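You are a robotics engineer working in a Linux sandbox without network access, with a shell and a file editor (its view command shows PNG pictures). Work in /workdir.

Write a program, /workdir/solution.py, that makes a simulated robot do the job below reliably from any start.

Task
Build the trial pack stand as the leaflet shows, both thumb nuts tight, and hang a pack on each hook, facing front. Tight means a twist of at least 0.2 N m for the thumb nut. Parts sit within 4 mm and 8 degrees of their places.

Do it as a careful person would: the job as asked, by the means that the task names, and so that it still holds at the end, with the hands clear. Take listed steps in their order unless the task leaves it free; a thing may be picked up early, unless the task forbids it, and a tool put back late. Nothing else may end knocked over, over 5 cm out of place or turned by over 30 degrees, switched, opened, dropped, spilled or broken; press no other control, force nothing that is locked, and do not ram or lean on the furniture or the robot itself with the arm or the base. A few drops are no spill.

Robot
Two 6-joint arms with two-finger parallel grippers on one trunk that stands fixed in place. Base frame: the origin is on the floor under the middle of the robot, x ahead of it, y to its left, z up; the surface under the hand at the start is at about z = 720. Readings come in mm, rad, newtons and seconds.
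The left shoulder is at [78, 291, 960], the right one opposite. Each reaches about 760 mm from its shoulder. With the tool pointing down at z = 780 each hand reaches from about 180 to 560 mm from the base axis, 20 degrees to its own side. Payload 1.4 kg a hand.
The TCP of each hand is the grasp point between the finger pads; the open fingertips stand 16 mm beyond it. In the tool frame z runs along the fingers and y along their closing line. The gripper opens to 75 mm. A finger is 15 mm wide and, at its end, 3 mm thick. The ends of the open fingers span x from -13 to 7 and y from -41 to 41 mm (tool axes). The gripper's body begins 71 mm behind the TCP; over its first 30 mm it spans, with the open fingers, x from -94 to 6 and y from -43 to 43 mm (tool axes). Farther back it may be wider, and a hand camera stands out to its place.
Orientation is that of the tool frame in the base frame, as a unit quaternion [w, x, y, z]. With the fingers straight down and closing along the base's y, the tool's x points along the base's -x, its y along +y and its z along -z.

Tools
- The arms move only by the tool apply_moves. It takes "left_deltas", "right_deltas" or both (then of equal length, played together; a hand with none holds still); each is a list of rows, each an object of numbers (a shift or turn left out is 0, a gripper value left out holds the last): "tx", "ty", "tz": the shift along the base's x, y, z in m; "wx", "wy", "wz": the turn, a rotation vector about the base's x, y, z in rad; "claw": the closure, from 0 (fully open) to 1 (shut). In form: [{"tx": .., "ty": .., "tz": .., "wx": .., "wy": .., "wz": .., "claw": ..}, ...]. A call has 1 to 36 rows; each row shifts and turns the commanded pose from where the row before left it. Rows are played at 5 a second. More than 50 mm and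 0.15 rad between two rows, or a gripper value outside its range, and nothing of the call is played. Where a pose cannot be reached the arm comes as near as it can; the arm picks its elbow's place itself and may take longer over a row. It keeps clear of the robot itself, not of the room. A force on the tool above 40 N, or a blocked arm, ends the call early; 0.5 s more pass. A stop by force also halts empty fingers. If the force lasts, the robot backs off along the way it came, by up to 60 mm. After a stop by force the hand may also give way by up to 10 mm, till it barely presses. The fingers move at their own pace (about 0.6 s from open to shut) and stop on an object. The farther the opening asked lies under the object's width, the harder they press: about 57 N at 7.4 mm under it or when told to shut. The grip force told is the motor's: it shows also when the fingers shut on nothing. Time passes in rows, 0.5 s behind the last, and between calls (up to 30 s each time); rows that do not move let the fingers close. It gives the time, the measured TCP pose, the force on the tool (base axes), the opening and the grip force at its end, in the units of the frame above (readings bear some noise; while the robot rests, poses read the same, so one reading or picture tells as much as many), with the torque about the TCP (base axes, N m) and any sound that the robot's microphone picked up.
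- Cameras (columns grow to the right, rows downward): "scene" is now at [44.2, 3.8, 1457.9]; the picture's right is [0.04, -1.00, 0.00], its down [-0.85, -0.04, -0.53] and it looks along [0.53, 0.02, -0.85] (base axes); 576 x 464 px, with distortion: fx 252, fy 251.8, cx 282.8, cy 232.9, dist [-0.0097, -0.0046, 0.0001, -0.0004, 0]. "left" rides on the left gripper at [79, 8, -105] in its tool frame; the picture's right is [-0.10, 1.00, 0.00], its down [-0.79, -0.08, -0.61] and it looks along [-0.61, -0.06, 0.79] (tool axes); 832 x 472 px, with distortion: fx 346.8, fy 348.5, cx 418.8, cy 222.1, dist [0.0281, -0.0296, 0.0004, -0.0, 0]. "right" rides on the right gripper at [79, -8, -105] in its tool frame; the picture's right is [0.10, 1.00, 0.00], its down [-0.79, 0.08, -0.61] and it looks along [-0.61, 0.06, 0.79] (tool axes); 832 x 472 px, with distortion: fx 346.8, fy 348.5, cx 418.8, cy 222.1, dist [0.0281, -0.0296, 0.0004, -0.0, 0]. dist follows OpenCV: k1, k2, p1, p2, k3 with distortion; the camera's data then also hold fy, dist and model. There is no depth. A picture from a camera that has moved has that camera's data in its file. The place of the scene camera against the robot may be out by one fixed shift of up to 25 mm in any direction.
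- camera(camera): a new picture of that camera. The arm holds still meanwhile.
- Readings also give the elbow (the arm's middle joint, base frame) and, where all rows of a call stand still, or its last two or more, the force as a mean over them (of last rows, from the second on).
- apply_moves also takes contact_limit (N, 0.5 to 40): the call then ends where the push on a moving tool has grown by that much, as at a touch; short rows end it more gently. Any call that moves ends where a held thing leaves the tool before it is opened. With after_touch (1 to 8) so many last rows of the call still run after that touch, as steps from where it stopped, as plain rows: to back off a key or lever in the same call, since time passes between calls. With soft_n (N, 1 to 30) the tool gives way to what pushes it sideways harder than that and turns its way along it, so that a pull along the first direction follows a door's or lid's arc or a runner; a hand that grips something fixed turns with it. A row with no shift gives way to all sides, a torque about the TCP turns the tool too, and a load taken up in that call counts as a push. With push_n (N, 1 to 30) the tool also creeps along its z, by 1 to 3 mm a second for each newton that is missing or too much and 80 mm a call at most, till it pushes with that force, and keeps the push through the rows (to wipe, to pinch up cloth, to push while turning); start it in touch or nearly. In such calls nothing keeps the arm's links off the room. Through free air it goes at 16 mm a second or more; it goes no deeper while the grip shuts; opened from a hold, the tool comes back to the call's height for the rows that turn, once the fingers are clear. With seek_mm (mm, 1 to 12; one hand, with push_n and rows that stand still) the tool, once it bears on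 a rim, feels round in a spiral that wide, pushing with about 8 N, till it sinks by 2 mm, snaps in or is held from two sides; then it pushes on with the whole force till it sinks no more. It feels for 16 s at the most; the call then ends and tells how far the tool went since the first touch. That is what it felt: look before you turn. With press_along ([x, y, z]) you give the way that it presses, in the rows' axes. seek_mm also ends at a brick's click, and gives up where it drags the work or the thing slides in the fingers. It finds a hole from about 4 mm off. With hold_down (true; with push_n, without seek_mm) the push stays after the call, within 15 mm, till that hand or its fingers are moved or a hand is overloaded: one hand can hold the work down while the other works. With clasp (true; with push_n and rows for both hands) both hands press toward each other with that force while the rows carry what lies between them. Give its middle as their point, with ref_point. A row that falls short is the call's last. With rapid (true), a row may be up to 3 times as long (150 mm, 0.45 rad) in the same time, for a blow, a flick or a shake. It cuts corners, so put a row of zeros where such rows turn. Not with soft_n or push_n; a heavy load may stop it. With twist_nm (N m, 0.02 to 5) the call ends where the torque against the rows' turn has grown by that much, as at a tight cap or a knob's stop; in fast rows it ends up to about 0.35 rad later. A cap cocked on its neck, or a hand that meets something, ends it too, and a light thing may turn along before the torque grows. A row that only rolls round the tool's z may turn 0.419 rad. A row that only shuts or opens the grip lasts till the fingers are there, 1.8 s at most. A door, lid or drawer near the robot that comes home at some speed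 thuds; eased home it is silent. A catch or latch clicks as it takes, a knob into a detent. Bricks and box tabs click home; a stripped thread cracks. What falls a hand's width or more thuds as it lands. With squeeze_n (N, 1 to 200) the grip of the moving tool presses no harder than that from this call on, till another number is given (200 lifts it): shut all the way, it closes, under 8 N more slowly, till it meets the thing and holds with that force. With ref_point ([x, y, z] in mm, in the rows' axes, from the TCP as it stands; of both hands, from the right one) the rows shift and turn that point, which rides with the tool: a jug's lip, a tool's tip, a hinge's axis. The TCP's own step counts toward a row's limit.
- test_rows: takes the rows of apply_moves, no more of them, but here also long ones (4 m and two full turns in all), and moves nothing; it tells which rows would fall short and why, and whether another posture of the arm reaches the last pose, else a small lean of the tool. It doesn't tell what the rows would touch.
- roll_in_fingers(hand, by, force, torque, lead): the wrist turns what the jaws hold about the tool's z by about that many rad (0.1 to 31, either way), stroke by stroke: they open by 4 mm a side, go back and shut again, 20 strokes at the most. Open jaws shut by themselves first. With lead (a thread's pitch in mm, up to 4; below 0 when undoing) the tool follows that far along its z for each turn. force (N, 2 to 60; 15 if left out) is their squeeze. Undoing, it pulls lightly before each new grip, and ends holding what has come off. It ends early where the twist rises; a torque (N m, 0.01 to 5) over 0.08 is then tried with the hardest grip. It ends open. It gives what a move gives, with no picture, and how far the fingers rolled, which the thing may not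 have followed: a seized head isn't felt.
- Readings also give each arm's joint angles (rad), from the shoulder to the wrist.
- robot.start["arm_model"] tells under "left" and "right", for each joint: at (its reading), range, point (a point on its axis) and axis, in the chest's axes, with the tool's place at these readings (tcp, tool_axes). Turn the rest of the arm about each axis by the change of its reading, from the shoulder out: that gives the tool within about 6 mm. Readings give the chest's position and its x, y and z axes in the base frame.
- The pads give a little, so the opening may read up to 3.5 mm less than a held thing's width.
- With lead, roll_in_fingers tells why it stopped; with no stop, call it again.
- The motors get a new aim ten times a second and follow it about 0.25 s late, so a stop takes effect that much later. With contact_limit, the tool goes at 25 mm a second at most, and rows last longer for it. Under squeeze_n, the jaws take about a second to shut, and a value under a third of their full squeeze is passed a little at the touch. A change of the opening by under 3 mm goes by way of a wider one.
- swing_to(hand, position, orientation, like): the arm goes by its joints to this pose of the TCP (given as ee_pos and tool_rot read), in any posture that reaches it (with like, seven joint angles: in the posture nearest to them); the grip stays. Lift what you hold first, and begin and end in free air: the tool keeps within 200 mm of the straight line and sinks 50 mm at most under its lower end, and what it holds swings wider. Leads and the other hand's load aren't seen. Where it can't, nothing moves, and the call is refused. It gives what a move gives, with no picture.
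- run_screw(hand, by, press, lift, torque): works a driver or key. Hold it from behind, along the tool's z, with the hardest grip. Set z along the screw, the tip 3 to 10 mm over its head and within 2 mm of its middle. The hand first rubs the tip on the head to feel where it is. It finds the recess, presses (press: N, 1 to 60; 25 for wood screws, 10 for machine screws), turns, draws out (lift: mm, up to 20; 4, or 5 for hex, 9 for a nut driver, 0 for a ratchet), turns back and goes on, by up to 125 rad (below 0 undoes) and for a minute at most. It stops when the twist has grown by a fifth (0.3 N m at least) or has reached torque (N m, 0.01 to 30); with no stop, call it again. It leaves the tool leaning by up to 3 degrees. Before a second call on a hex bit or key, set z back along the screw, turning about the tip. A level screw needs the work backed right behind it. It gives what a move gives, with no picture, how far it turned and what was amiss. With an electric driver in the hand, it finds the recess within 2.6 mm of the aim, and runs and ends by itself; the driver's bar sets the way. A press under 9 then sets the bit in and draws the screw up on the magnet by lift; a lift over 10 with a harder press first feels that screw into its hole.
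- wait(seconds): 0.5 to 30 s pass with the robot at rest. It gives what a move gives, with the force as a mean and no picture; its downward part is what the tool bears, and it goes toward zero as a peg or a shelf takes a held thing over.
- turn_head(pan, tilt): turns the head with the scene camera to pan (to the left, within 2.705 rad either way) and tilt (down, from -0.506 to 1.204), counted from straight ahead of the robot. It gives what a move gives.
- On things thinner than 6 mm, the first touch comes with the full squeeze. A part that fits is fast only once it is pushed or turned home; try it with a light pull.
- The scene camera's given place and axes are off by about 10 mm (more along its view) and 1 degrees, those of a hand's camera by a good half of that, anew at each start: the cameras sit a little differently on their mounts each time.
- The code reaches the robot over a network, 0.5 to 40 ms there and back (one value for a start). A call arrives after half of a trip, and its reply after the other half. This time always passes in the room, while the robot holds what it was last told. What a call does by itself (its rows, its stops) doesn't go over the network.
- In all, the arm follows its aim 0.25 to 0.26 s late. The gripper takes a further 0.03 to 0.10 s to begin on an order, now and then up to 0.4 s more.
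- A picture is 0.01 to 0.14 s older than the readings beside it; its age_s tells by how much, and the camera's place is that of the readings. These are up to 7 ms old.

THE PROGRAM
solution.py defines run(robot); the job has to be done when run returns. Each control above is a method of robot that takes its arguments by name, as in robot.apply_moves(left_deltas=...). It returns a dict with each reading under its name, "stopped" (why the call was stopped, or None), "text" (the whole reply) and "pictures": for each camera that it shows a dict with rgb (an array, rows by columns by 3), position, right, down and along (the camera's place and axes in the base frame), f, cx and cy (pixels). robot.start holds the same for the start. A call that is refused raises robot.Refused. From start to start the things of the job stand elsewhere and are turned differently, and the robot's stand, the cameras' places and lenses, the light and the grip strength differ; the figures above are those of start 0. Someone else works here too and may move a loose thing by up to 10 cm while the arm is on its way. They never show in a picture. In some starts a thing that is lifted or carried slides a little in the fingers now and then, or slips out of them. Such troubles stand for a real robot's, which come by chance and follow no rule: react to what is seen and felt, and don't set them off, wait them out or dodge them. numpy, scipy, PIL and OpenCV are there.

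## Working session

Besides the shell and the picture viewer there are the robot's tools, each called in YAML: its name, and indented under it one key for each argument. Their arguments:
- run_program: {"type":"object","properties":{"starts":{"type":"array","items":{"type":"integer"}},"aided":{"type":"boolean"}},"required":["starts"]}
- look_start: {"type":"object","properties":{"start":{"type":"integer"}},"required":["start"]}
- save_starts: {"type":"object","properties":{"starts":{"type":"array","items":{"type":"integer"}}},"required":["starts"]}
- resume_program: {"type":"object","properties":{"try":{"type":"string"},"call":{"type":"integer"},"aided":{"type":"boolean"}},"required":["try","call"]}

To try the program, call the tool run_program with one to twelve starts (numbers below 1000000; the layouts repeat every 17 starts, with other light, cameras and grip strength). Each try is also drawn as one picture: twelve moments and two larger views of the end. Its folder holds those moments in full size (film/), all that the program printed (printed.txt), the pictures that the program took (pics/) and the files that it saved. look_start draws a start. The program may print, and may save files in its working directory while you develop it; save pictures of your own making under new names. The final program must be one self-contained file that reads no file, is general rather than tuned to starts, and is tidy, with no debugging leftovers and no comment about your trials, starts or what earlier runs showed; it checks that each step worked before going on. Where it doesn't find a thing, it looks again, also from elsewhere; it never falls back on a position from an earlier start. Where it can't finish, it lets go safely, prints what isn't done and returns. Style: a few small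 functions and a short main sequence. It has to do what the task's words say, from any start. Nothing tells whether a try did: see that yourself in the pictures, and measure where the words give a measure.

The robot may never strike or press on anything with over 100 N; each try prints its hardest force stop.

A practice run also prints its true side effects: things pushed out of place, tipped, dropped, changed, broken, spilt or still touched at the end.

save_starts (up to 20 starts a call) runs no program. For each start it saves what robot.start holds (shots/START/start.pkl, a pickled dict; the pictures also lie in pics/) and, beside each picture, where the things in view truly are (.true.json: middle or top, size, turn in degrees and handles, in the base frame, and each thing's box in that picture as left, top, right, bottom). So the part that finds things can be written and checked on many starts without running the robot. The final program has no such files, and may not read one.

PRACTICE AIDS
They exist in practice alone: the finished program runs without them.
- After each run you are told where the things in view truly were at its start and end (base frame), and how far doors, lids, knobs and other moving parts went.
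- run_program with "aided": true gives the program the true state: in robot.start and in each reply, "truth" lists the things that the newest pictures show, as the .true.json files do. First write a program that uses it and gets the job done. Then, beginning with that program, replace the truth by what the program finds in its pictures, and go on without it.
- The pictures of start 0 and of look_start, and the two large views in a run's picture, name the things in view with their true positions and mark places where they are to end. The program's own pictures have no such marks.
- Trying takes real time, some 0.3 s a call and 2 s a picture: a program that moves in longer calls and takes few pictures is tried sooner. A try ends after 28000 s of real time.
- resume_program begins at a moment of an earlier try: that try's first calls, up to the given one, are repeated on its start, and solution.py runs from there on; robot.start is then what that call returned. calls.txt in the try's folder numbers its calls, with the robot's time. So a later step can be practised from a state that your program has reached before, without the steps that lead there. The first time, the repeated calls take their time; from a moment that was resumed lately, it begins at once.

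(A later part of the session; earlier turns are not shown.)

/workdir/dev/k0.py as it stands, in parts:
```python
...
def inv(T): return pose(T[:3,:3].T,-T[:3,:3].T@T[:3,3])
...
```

View /tmp/a.png

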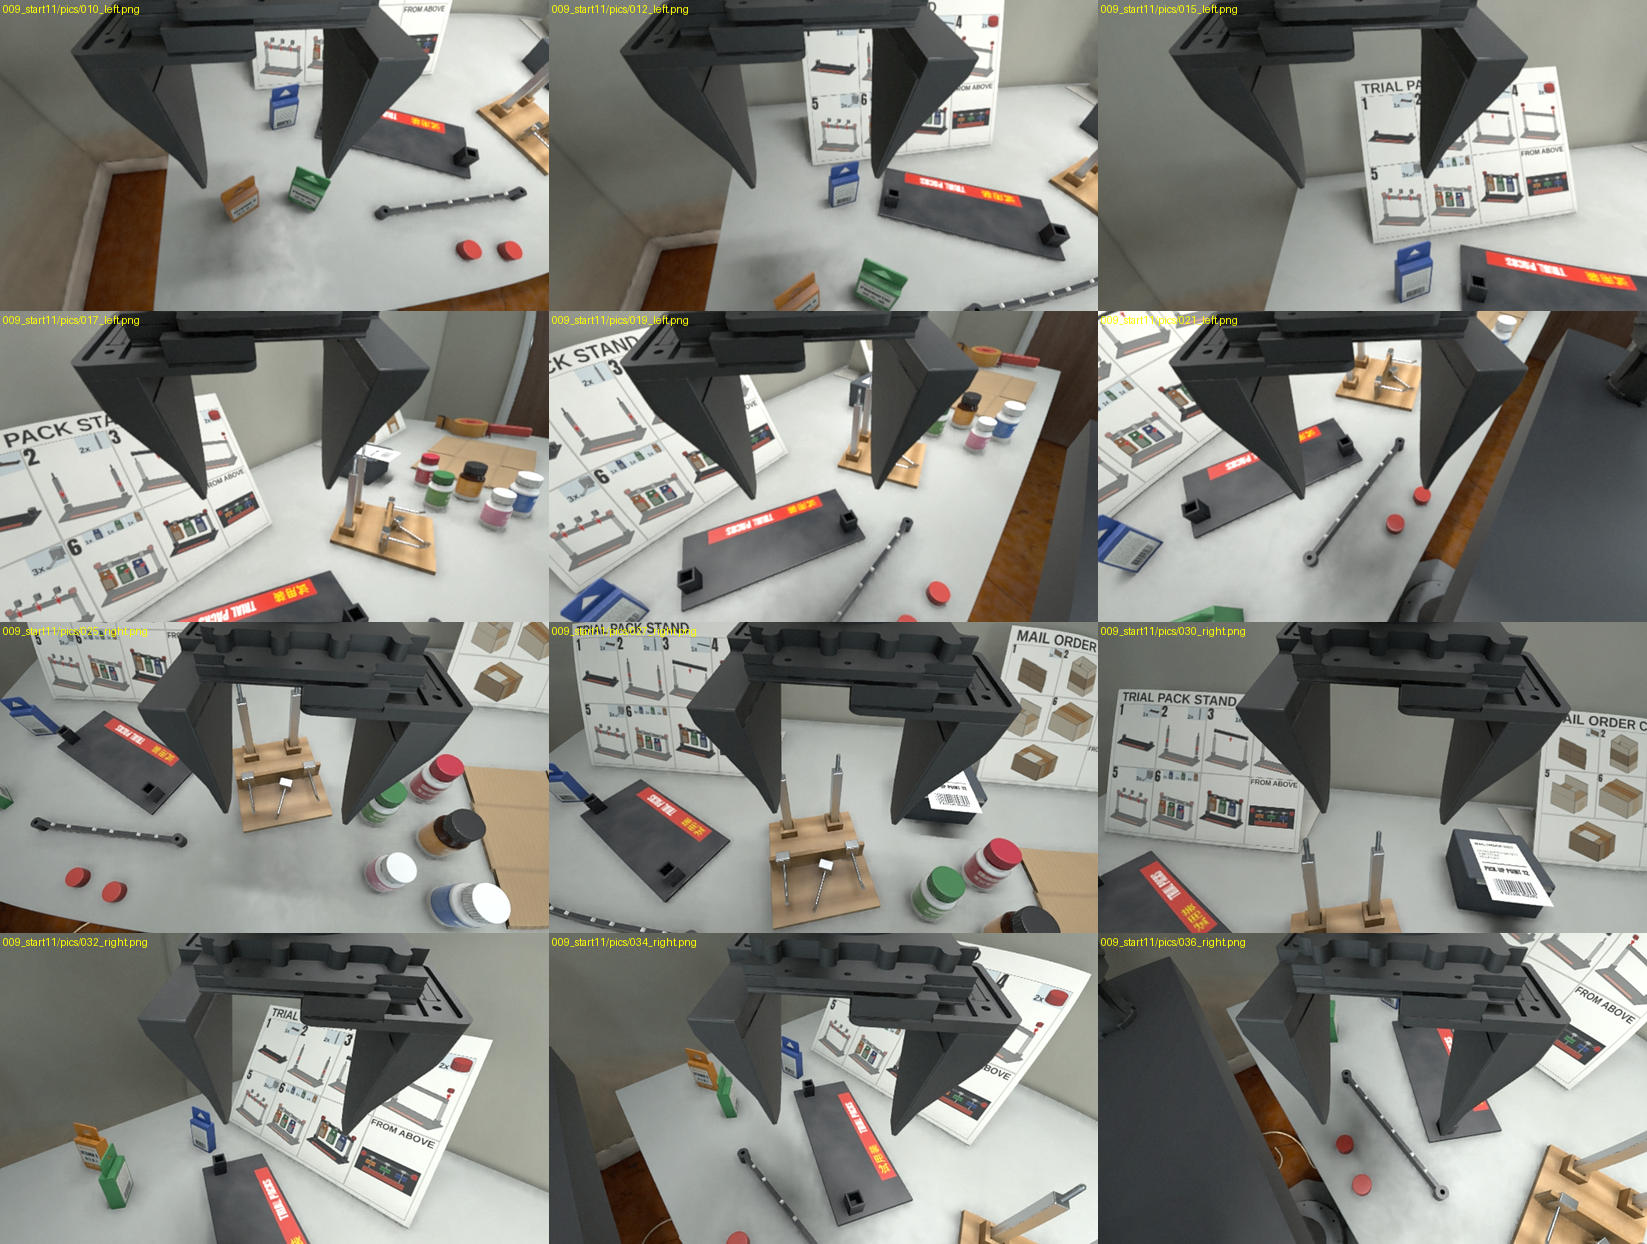

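View /tmp/b.png

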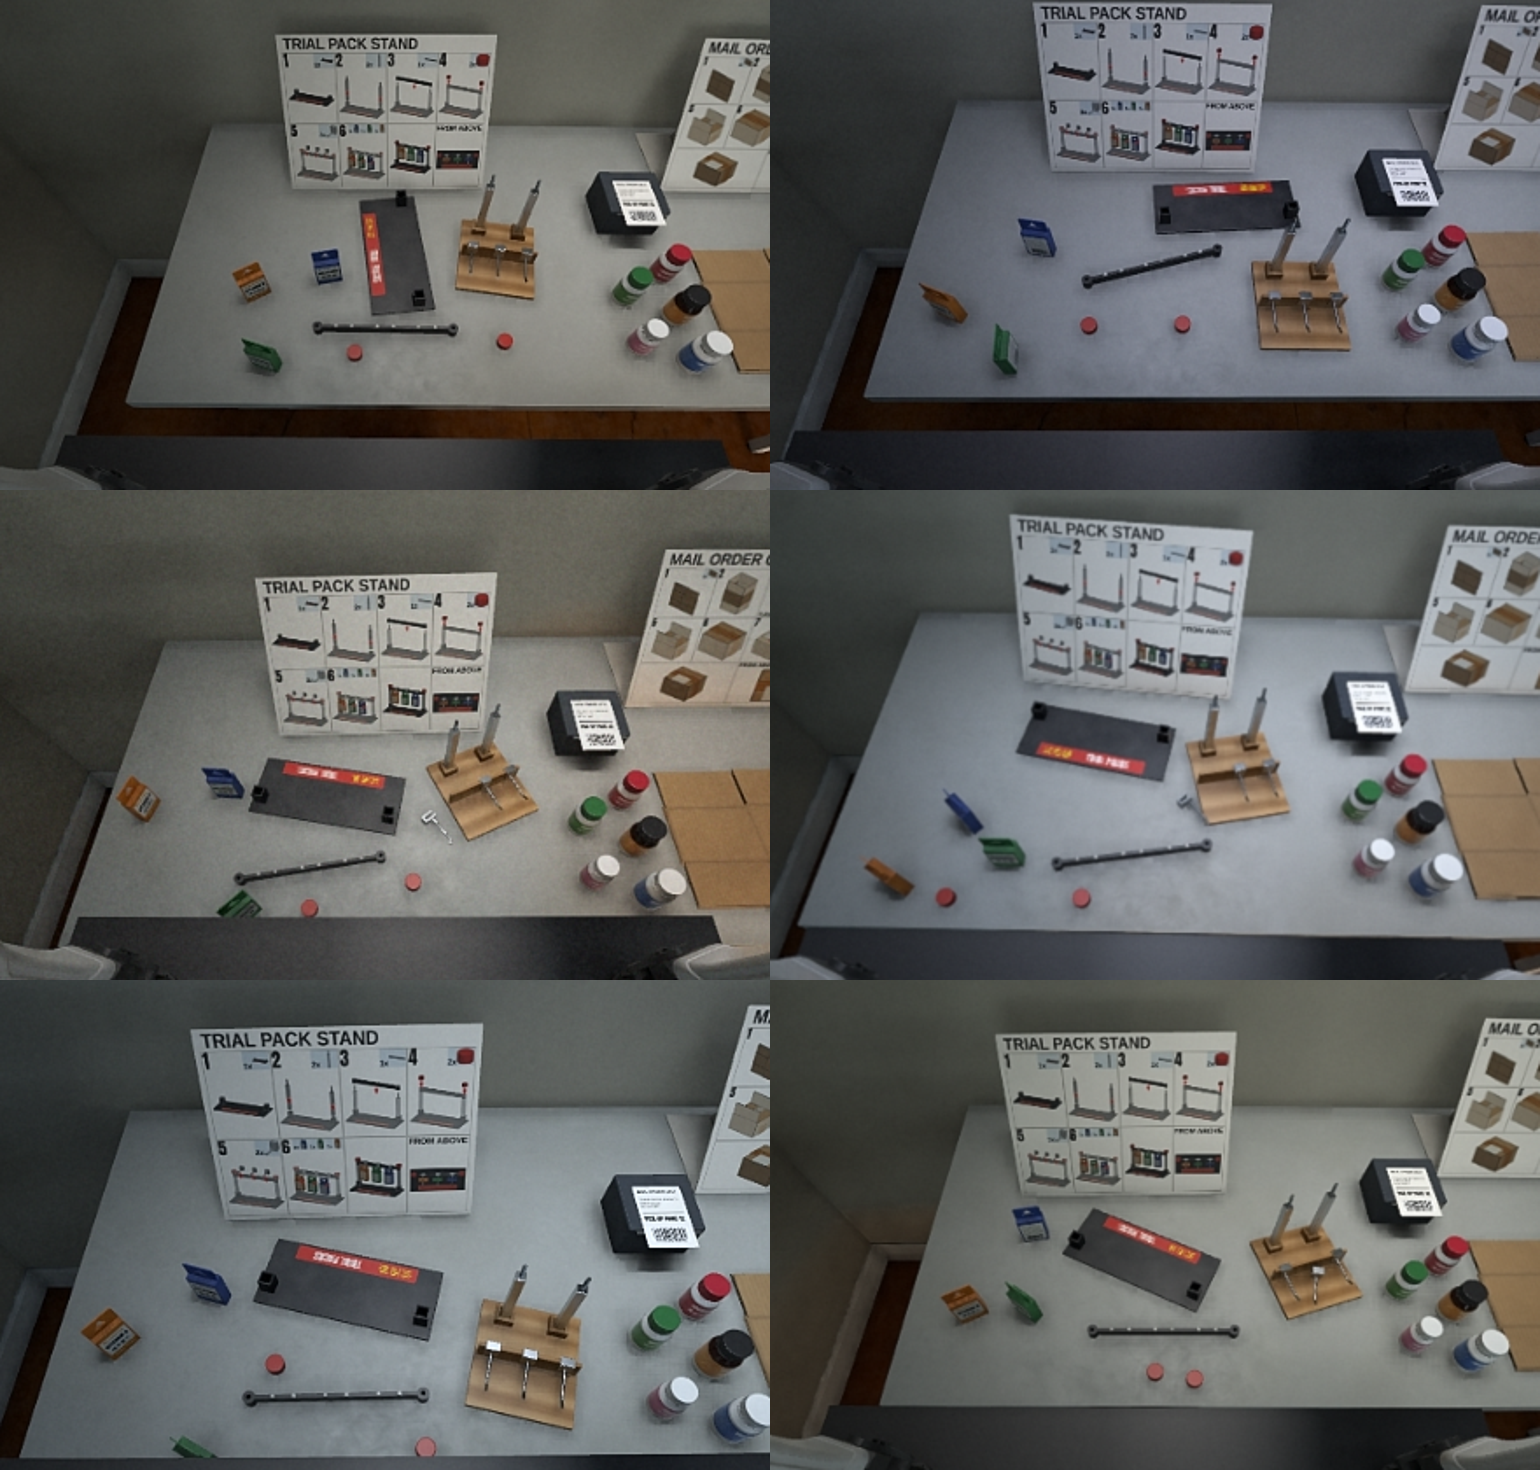

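```bash
mkdir -p /workdir/dev/src; cd /workdir/dev/src; cat > a_geo.py <<'E'
"""Builds the trial pack stand and hangs the three packs on it.

Every part has a wire model. The models are matched to the edges in the pictures, and one Kalman
filter keeps the places of the parts together with the errors of the arms and the cameras.
Lengths are in mm; poses are 4 x 4 matrices. A part's x runs to the right as seen from its front,
its y to its rear and its z up.
"""
from functools import lru_cache
from itertools import product

import cv2
import numpy as np
from numpy.linalg import inv, norm, solve
from scipy.spatial import ConvexHull

DEG = np.pi / 180
TABLE = 720.0
SIDE = {'left': 1, 'right': -1}
EYE = np.eye(4)
DOWN = np.diag([-1.0, 1, -1, 1])


class Setback(Exception):
    """A step did not work out; it may be tried again."""


# ---------------------------------------------------------------- poses

def shift(x=0.0, y=0.0, z=0.0):
    return np.array([[1, 0, 0, x], [0, 1, 0, y], [0, 0, 1, z], [0, 0, 0, 1.0]])


def turn(axis, degrees):
    i, j = (axis + 1) % 3, (axis + 2) % 3
    pose = np.eye(4)
    pose[i, i] = pose[j, j] = np.cos(degrees * DEG)
    pose[j, i] = np.sin(degrees * DEG)
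    pose[i, j] = -pose[j, i]
    return pose


def rx(degrees):
    return turn(0, degrees)


def ry(degrees):
    return turn(1, degrees)


def rz(degrees):
    return turn(2, degrees)


def apply(pose, points):
    return np.asarray(points, float) @ pose[:3, :3].T + pose[:3, 3]


def twist(step):
    """The pose for a shift and a rotation vector."""
    pose = shift(*step[:3])
    pose[:3, :3] = cv2.Rodrigues(np.array(step[3:], float))[0]
    return pose


def untwist(pose):
    return np.r_[pose[:3, 3], cv2.Rodrigues(pose[:3, :3].copy())[0].ravel()]


def between(start, end):
    """The shift and the turn from one pose to another, in the base's axes."""
    return np.r_[end[:3, 3] - start[:3, 3], untwist(end @ inv(start))[3:]]


def stepped(pose, step):
    return shift(*(pose[:3, 3] + step[:3])) @ twist(np.r_[0, 0, 0, step[3:]]) @ shift(*-pose[:3, 3]) @ pose


def adjoint(pose):
    rot, out = pose[:3, :3], np.zeros((6, 6))
    out[:3, :3] = out[3:, 3:] = rot
    out[:3, 3:] = np.cross(pose[:3, 3], rot.T).T
    return out


def spread(x, y, z, about_x, about_y, about_z):
    """A covariance from deviations in mm and degrees."""
    return np.diag([x, y, z, about_x * DEG, about_y * DEG, about_z * DEG]) ** 2


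def unit(vectors):
    return vectors / (norm(vectors, axis=-1, keepdims=True) + 1e-12)


E
cat > b_shapes.py <<'E'
# ---------------------------------------------------------------- models

def box(x0, x1, y0, y1):
    return np.array([[x0, y0], [x1, y0], [x1, y1], [x0, y1]], float)


def square(half, x=0, y=0):
    return box(x - half, x + half, y - half, y + half)


def disc(radius, x=0, y=0, corners=20):
    angles = np.arange(corners) * 2 * np.pi / corners
    return np.c_[x + radius * np.cos(angles), y + radius * np.sin(angles)]


def level(outline, z, frame=EYE):
    return apply(frame, np.c_[outline, np.full(len(outline), z)])


class Shape:
    """Convex solids, the edges that a camera sees on them and spots of known colour."""

    def __init__(self, spacing):
        self.spacing, self.solids, self.rims, self.lines, self.marks = spacing, [], [], [], []

    def edge(self, start, end, face, other_face, seen=True, smooth=False):
        length = norm(end - start)
        count = max(1, int(length / self.spacing + 0.6))
        self.rims += list(np.linspace(start, end, 2 + int(length / 7)))
        for t in (np.arange(count) + 0.5) / count if seen else ():
            self.lines.append(np.r_[start + t * (end - start), (end - start) / length, face, other_face, smooth])

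    def outline(self, outline, z, frame=EYE):
        points = level(outline, z + 0.01, frame)
        for start, end in zip(points, np.roll(points, -1, 0)):
            self.edge(start, end, frame[:3, 2], frame[:3, 2])

    def prism(self, outline, z0, z1, frame=EYE, top=None, seen='bottom top sides'):
        low, high = level(outline, z0, frame), level(outline if top is None else top, z1, frame)
        self.solids.append(np.unique(ConvexHull(np.r_[low, high]).equations.round(5), axis=0))
        faces, up = unit(np.cross(np.roll(low, -1, 0) - low, high - low)), frame[:3, 2]
        for i in range(len(low)):
            self.edge(low[i - 1], low[i], faces[i - 1], -up, 'bottom' in seen)
            self.edge(high[i - 1], high[i], faces[i - 1], up, 'top' in seen)
            self.edge(low[i], high[i], faces[i - 1], faces[i], 'sides' in seen, faces[i - 1] @ faces[i] > 0.8)

    def paint(self, colour, xs, ys, z, frame=EYE):
        for point in level(list(product(xs, ys)), z + 0.01, frame):
            self.marks.append(np.r_[point, frame[:3, 2], COLOURS.index(colour)])

    def finish(self):
        lines, marks = np.reshape(self.lines, (-1, 13)), np.reshape(self.marks, (-1, 7))
        self.points, self.along, self.faces = lines[:, :3], lines[:, 3:6], lines[:, 6:12].reshape(-1, 2, 3)
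        self.smooth = lines[:, 12] > 0
        self.spots, self.spot_faces, self.colours = marks[:, :3], marks[:, 3:6], marks[:, 6].astype(int)
        self.planes = np.vstack(self.solids)
        self.firsts = np.cumsum([0] + [len(solid) for solid in self.solids[:-1]])
        rims = np.array(self.rims)
        self.dots = rims[np.unique((rims / 2.5).round(), axis=0, return_index=True)[1]]
        self.corners = rims[ConvexHull(rims).vertices]
        self.low, self.high = rims.min(0), rims.max(0)
        self.middle = (self.low + self.high) / 2
        self.radius = norm(rims - self.middle, axis=1).max()
        return self

    def distance(self, points, limit):
        """How near the nearest point comes, up to a limit."""
        points = points[((points > self.low - limit) & (points < self.high + limit)).all(1)]
        if not len(points):
            return limit
        heights = self.planes[:, :3] @ points.T + self.planes[:, 3:]
        return min(limit, np.maximum.reduceat(heights, self.firsts).min())

    def hides(self, eye, points, grown=-0.2):
        height = self.planes[:, :3] @ eye + self.planes[:, 3] - grown
        rate = (points - eye) @ self.planes[:, :3].T + 1e-9
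        enter = np.maximum.reduceat(np.where(rate < 0, -height / rate, 0), self.firsts, 1)
        leave = np.minimum.reduceat(np.where(rate > 0, -height / rate, 1), self.firsts, 1)
        return (enter < np.minimum(leave, 1)).any(1) & (leave > 0).any(1) if len(points) else np.zeros(0, bool)

    def facing(self, eye):
        """The edge points and the spots that an eye at this place sees."""
        cosines = (unit(eye - self.points)[:, None] * self.faces).sum(2)
        edges = np.flatnonzero(np.where(self.smooth, cosines.prod(1) < 0, cosines.max(1) > 0.03))
        spots = np.flatnonzero((unit(eye - self.spots) * self.spot_faces).sum(1) > 0.15)
        return edges[~self.hides(eye, self.points[edges])], spots[~self.hides(eye, self.spots[spots])]


def gap(shape, pose, other, other_pose, limit=30.0):
    """The clearance between two shapes, up to a limit."""
    offset = inv(other_pose) @ pose
    if norm(apply(offset, shape.middle) - other.middle) > shape.radius + other.radius + limit:
        return limit
    limit = other.distance(apply(offset, shape.dots), limit)
    return shape.distance(apply(inv(offset), other.dots), limit) if limit > 0 else limit


COLOURS = ['red', 'orange', 'green', 'blue', 'dark', 'pale']
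SOCKET_X, SOCKET_Y, PLATE, SOCKET_TOP = 122.0, 30.0, 5.0, 35.0
SHOULDER, STUD_TOP, BAR_HEIGHT, NUT_HEIGHT = 130.0, 158.0, 20.0, 16.0
HOOK_PITCH, ROD_Z, ROD_TIP, HOLE_TOP = 73.0, -14.0, np.array([0, -62.3, -8.5]), 88.0


def base_shape():
    shape = Shape(6)
    shape.prism(box(-140, 140, -60, 60), 0, PLATE)
    shape.outline(box(-100, 100, -55.1, -28.8), PLATE + 0.3)
    shape.paint('red', np.linspace(-90, 90, 10), [-48, -36], PLATE)
    shape.paint('dark', np.linspace(-125, 125, 9), [-10, 48], PLATE)
    shape.spacing = 3
    for x in (-SOCKET_X, SOCKET_X):
        shape.prism(square(10.6, x, SOCKET_Y), PLATE, SOCKET_TOP)
        shape.outline(square(7.4, x, SOCKET_Y), SOCKET_TOP)
    return shape.finish()


def holder_shape():
    shape = Shape(6)
    shape.prism(box(-75, 75, -85, 85), 0, 10)
    shape.prism(box(-72, 72, -8, -2), 10, 45)
    for x in (-40, 40):
        shape.prism(square(14, x, 60), 10, 28)
    shape.paint('orange', [-66, -26, 26, 66], [-76, -45, 30, 76], 10)
    shape.paint('pale', [-88, 88], [-60, 0, 60], 0)
    shape.paint('pale', [-50, 0, 50], [-98, 110], 0)
    return shape.finish()


def post_shape():
    shape = Shape(3.5)
    shape.prism(square(7), 0, SHOULDER)
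    shape.prism(disc(3, corners=12), SHOULDER, STUD_TOP, seen='top sides')
    return shape.finish()


def bar_shape():
    shape = Shape(4)
    shape.prism(box(-113.5, 113.5, -3, 3), 0, BAR_HEIGHT, seen='bottom top')
    for x in (-SOCKET_X, SOCKET_X):
        shape.prism(disc(9, x), 0, BAR_HEIGHT)
        shape.outline(disc(3.5, x, corners=10), BAR_HEIGHT)
        shape.outline(disc(3.5, x, corners=10), 0, rx(180))
    for hook, side in product((-HOOK_PITCH, 0, HOOK_PITCH), (-14.5, 14.5)):
        shape.prism(np.array([[-3, 0], [3, 0], [0, 3]]) + [hook + side, BAR_HEIGHT], -3, 3, rx(90), seen='sides')
    for frame, z in ((rx(90), 3), (rz(180) @ rx(90), 3)):
        shape.paint('dark', np.linspace(-105, 105, 8), [10], z, frame)
    shape.paint('dark', [-128, -100, -73, -37, 0, 37, 73, 100, 128], [0], BAR_HEIGHT)
    return shape.finish()


def nut_shape():
    shape = Shape(2)
    shape.prism(disc(13.5, corners=32), 0, NUT_HEIGHT)
    shape.paint('red', [-6, 6], [-6, 6], NUT_HEIGHT)
    for yaw in range(0, 360, 45):
        shape.paint('red', [0], [8], 13.5, rz(yaw) @ rx(90))
    return shape.finish()


def hook_shape():
    """The origin lies on the top of the bar that the hook hangs on."""
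    shape = Shape(2)
    shape.prism(box(-10, 10, -6.3, -3.3), -22, 3, seen='bottom sides')
    shape.prism(box(-10, 10, 3.3, 6.3), -12, 3, seen='sides')
    shape.prism(box(-10, 10, -6.3, 6.3), 0, 3, seen='top')
    shape.prism(disc(2.2, 0, ROD_Z, 12), 6.3, 52.5, rx(90), seen='sides')
    shape.prism(disc(2.2, corners=12), 0, 11.3, shift(0, -52.5, ROD_Z) @ rx(60.7), seen='top sides')
    return shape.finish()


def pack_shape(colour):
    shape = Shape(3.5)
    shape.prism(box(-24, 24, -10, 10), 0, 66)
    shape.prism(np.array([[-24, 66], [24, 66], [24, 91], [21, 94], [-21, 94], [-24, 91]]), -1, 1, rx(90))
    shape.outline(box(-21.2, 21.2, 15.8, 56.7), 10, rx(90))
    shape.paint(colour, [-14, 0, 14], [10], 10, rx(90))
    for side in (EYE, rz(180)):
        shape.outline(np.array([[-12, 74.4], [12, 74.4], [0, HOLE_TOP]]), 1, side @ rx(90))
        shape.paint(colour, [-17, 17], [72, 86], 1, side @ rx(90))
        shape.paint(colour, [0], [12, 33, 54], 24, side @ rz(90) @ rx(90))
        shape.paint(colour, [-14, 14], [6], 66, side)
        shape.paint('pale', [-14, 14], [45], 10, side @ rx(90))
    return shape.finish()


@lru_cache(None)
def gripper_shape(opening, with_arm=True):
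    """Fingers, palm and, with_arm, the motors and the camera; in the tool's frame."""
    shape = Shape(50)
    for side in (-1, 1):
        slices = [(z, box(back, 7, *sorted([side * opening / 2, side * (opening / 2 + thick)])))
                  for z, back, thick in ((-57, -92, 26), (-33, -49, 16), (-12, -29, 7.5), (16, -5, 3))]
        for (z0, wide), (z1, narrow) in zip(slices, slices[1:]):
            shape.prism(wide, z0, z1, top=narrow, seen='')
    shape.prism(box(-94, 8, -opening / 2 - 26, opening / 2 + 26), -68, -57, seen='')
    shape.prism(box(-94, 8, -45, 45), -101, -57, seen='')
    if with_arm:
        shape.prism(disc(34, -44, corners=8), -135, -101, seen='')
        shape.prism(disc(74, -44, corners=8), -200, -135, seen='')
        shape.prism(disc(50, -44, corners=8), -275, -200, seen='')
        shape.prism(box(-10, 98, -20, 20), -124, -86, seen='')
    return shape.finish()


def finger_shape(side):
    """The outline of a finger as the hand's camera sees it; the origin lies on its pad."""
    shape = Shape(3)
    shape.prism(square(1), -500, -499, seen='')
    front = np.array([1.0, 0, 0])
    outer = [[6, 2.57, 14], [6, 5.08, 0], [6, 7.7, -14], [6, 10.28, -20], [6, 16.55, -35], [6, 22, -48]]
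    inner = [[-5.76, 0.09, 14], [-12.07, -0.03, 6], [-18.83, 0, -2], [-31.18, 0.9, -15], [-44.36, 1.8, -30]]
    for line in (outer, inner, [[6, 0.6, 13.5], [6, 2.2, 13.5]]):
        line = np.array(line) * [1, side, 1]
        for start, end in zip(line, line[1:]):
            shape.edge(start, end, front, front)
    return shape


@lru_cache(None)
def fingers_shape(opening):
    shape = Shape(3)
    shape.prism(square(1), -500, -499, seen='')
    for side in (-1, 1):
        shape.lines += [line + np.r_[0, side * opening / 2, np.zeros(11)] for line in finger_shape(side).lines]
    return shape.finish()


def deck_shape():
    """The plate that the arms stand on, with the distance that the robot keeps from it."""
    shape = Shape(50)
    shape.prism(box(-100, 175, -520, 520), 790, 850, seen='')
    return shape.finish()


E
cd /workdir/dev; cat > t1.py <<'E'
exec(open('src/a_geo.py').read()+open('src/b_shapes.py').read())
import pickle,time
np.set_printoptions(precision=1,suppress=True,linewidth=200)
P=pickle.load(open('../runs/008_start1/probe.pkl','rb'))
for w,Ts,m in P:
    if not m: continue
    k,why,short=m;T=Ts[k-1].copy()
    if k<3: continue
    T[0,3]+=short;g=gripper_shape(round(w));g0=gripper_shape(round(w),False)
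    W=apply(T,g.dots);W0=apply(T,g0.dots);cam=apply(T,[79,-8,-105])
    d=lambda W:np.hypot(np.maximum(W[:,0]-160,0),np.maximum(W[:,2]-840,0))
    j=d(W0).argmin()
    print(round(w),k,why[-12:],'cam',cam[[0,2]],round(d(cam[None])[0]),'body',W0[j][[0,2]],g0.dots[j],round(d(W0).min()),'all',round(d(W).min()))
print(len(g.dots),len(g.planes))
E
python t1.py
```

```text
75 26 robot's body cam [262.1 875.9] 108 body [163.3 819.2] [-94.   63.5 -68. ] 3 all 3
75 28 robot's body cam [215.7 874.8] 66 body [164.3 838.6] [  8.   63.5 -68. ] 4 all 4
75 15 robot's body cam [194. 808.] 34 body [237.4 839. ] [   8.  -45. -101.] 77 all 6
75 32 robot's body cam [163.5 901.2] 61 body [162.  841.1] [  7.  -63.5 -57. ] 2 all 2
75 31 robot's body cam [129.7 894.3] 54 body [166.4 842.7] [  7.  -58.5 -45. ] 7 all 7
75 27 robot's body cam [271.4 833.2] 111 body [170.1 845.2] [-75.9  59.8 -48. ] 11 all 11
75 34 robot's body cam [154.2 922.3] 82 body [161.5 785. ] [  7.  -40.5  16. ] 1 all 1
75 28 robot's body cam [195.5 873.8] 49 body [167.9 841.7] [  7.  61. -51.] 8 all 8
75 34 robot's body cam [143.4 907.2] 67 body [163.  775.1] [ 7.  40.5 16. ] 3 all 3
75 32 robot's body cam [115.3 876.4] 36 body [175.3 844.6] [  8.   63.5 -62.5] 16 all 15
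75 30 robot's body cam [208.  909.6] 85 body [165.4 838.2] [  7.  61. -51.] 5 all 5
75 33 robot's body cam [178.3 918.6] 81 body [163.2 778.8] [  7.  -40.5  16. ] 3 all 3
75 28 robot's body cam [148.8 862.9] 23 body [165.1 839.4] [  7.  -63.5 -57. ] 5 all 0
75 25 robot's body cam [266.9 891.1] 118 body [163.6 800.6] [-94.   63.5 -68. ] 4 all 4
75 28 robot's body cam [234.5 875.9] 83 body [164.3 835.6] [  8.   63.5 -62.5] 4 all 4
75 18 robot's body cam [193.  805.1] 33 body [217.2 805.3] [  8.  -63.5 -68. ] 57 all 6
75 29 robot's body cam [223.5 917.3] 100 body [164.6 843.2] [  7.   63.5 -57. ] 6 all 6
75 30 robot's body cam [170.2 863.1] 25 body [161.4 818.3] [  8.  -63.5 -62.5] 1 all 1
75 32 robot's body cam [180.6 884. ] 49 body [164.  817.4] [  7.   63.5 -57. ] 4 all 4
75 29 robot's body cam [217.8 879.8] 70 body [163.6 819.7] [  7.  -63.5 -57. ] 4 all 4
75 28 robot's body cam [185.9 836.1] 26 body [162.6 822.2] [  8.  -63.5 -68. ] 3 all 3
75 26 robot's body cam [187.2 836.5] 27 body [173.9 824.7] [  8.   63.5 -68. ] 14 all 0
75 28 robot's body cam [225.8 864.2] 70 body [164.2 840. ] [  7.   63.5 -57. ] 4 all 4
75 19 robot's body cam [190.7 836.1] 31 body [241.5 813.1] [  8.  -63.5 -68. ] 81 all 8
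75 23 robot's body cam [285.  870.6] 129 body [164.2 799.1] [-94.   63.5 -68. ] 4 all 4
75 29 robot's body cam [201.6 902.4] 75 body [163.5 841.9] [  7.  -63.5 -57. ] 4 all 4
75 32 robot's body cam [185.7 885.4] 52 body [164.3 815.3] [  7.   63.5 -57. ] 4 all 4
75 16 robot's body cam [191.8 836.5] 32 body [255.8 856.9] [   8.  -45. -101.] 97 all 9
75 24 robot's body cam [170.9 858.7] 22 body [224.7 826.3] [  8.  -63.5 -68. ] 65 all 0
75 30 robot's body cam [192.  875.1] 48 body [162.  810.4] [  7.  -63.5 -57. ] 2 all 2
75 34 robot's body cam [130.1 885.8] 46 body [163.2 835.5] [  8.  -63.5 -62.5] 3 all 3
75 28 robot's body cam [268.3 841.8] 108 body [170.3 843.8] [-54.4  54.8 -36. ] 11 all 11
30 31 robot's body cam [168.4 876. ] 37 body [166.7 842.2] [  7.   38.5 -51. ] 7 all 7
30 26 robot's body cam [187.2 833.8] 27 body [195.4 839.1] [   8.   45. -101.] 35 all 0
30 30 robot's body cam [183.1 835.3] 23 body [167.3 836.8] [  8.   45.  -94.7] 7 all 0
30 29 robot's body cam [251.6 859. ] 94 body [161.  811.4] [-94.  45. -57.] 1 all 1
30 33 robot's body cam [204.1 908.8] 82 body [161.1 838.8] [  8.  45. -57.] 1 all 1
30 28 robot's body cam [178.1 855.8] 24 body [191.8 807.1] [  8. -45. -57.] 32 all 0
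30 32 robot's body cam [198.  904.4] 75 body [169.4 843.4] [  7.  36. -45.] 10 all 10
30 35 robot's body cam [115.1 901.6] 62 body [165.  841.2] [  7. -36. -45.] 5 all 5
30 17 robot's body cam [192.1 835. ] 32 body [246.  853.3] [   8.  -45. -101.] 87 all 8
30 20 robot's body cam [189.2 829.4] 29 body [249.3 835.1] [   8.  -45. -101.] 89 all 6
30 30 robot's body cam [180.1 849. ] 22 body [170.6 836.4] [  8.   45.  -88.4] 11 all 0
30 31 robot's body cam [217.3 884.8] 73 body [161.7 798.1] [ -94.   45. -101.] 2 all 0
30 27 robot's body cam [266.5 907.7] 126 body [161.5 835.6] [-94.   45.  -63.3] 1 all 1
30 15 robot's body cam [192.9 794.3] 33 body [243.9 823. ] [   8.  -45. -101.] 84 all 5
30 36 robot's body cam [105.8 873.8] 34 body [173.2 750.3] [  7. -18.  16.] 13 all 13
30 33 robot's body cam [167.1 891.9] 52 body [159.3 835. ] [  8.  -45.  -63.3] 0 all 0
30 14 robot's body cam [192.8 827.1] 33 body [247.1 858.4] [   8.  -45. -101.] 89 all 5
30 31 robot's body cam [201.3 836. ] 41 body [159.1 839.5] [  8.   45.  -75.9] 0 all 0
30 17 robot's body cam [194.7 805.5] 35 body [229.  836.1] [   8.  -45. -101.] 69 all 7
30 32 robot's body cam [174.5 865. ] 29 body [159.4 835.8] [  8.   45.  -63.3] 0 all 0
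30 32 robot's body cam [192.5 901.6] 70 body [162.3 835.9] [  8. -45. -57.] 2 all 2
30 26 robot's body cam [187.3 836.9] 27 body [191.9 843.2] [   8.  -45. -101.] 32 all 7
30 34 robot's body cam [166.1 860.1] 21 body [160.6 801.3] [  8.  45. -57.] 1 all 0
30 32 robot's body cam [188.9 870.9] 42 body [161.  804.3] [  8. -45. -57.] 1 all 1
30 35 robot's body cam [107.5 896.7] 57 body [166.7 841.7] [  7.  36. -45.] 7 all 7
30 31 robot's body cam [240.5 830.6] 81 body [166.9 841. ] [-26.  45. -57.] 7 all 7
30 30 robot's body cam [179.2 850. ] 22 body [172.8 798.4] [  8. -45. -57.] 13 all 0
30 36 robot's body cam [134.2 869.8] 30 body [160.7 809.7] [  8.  45. -57.] 1 all 1
30 22 robot's body cam [190.5 817.3] 31 body [209.5 832.4] [   8.   45. -101.] 49 all 0
30 16 robot's body cam [191.9 814.1] 32 body [256.6 836.3] [   8.  -45. -101.] 97 all 6
30 33 robot's body cam [136.6 868.6] 29 body [158.8 834.5] [  8.  -45.  -69.6] 0 all 0
30 32 robot's body cam [209.4 849.4] 50 body [160.  793.9] [  8.  45. -57.] 0 all 0
30 33 robot's body cam [200.  869.8] 50 body [159.9 796. ] [  8.  45. -57.] 0 all 0
30 30 robot's body cam [250.5 815.7] 91 body [164.2 840.8] [-73.6  45.  -57. ] 4 all 4
1088 84
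```

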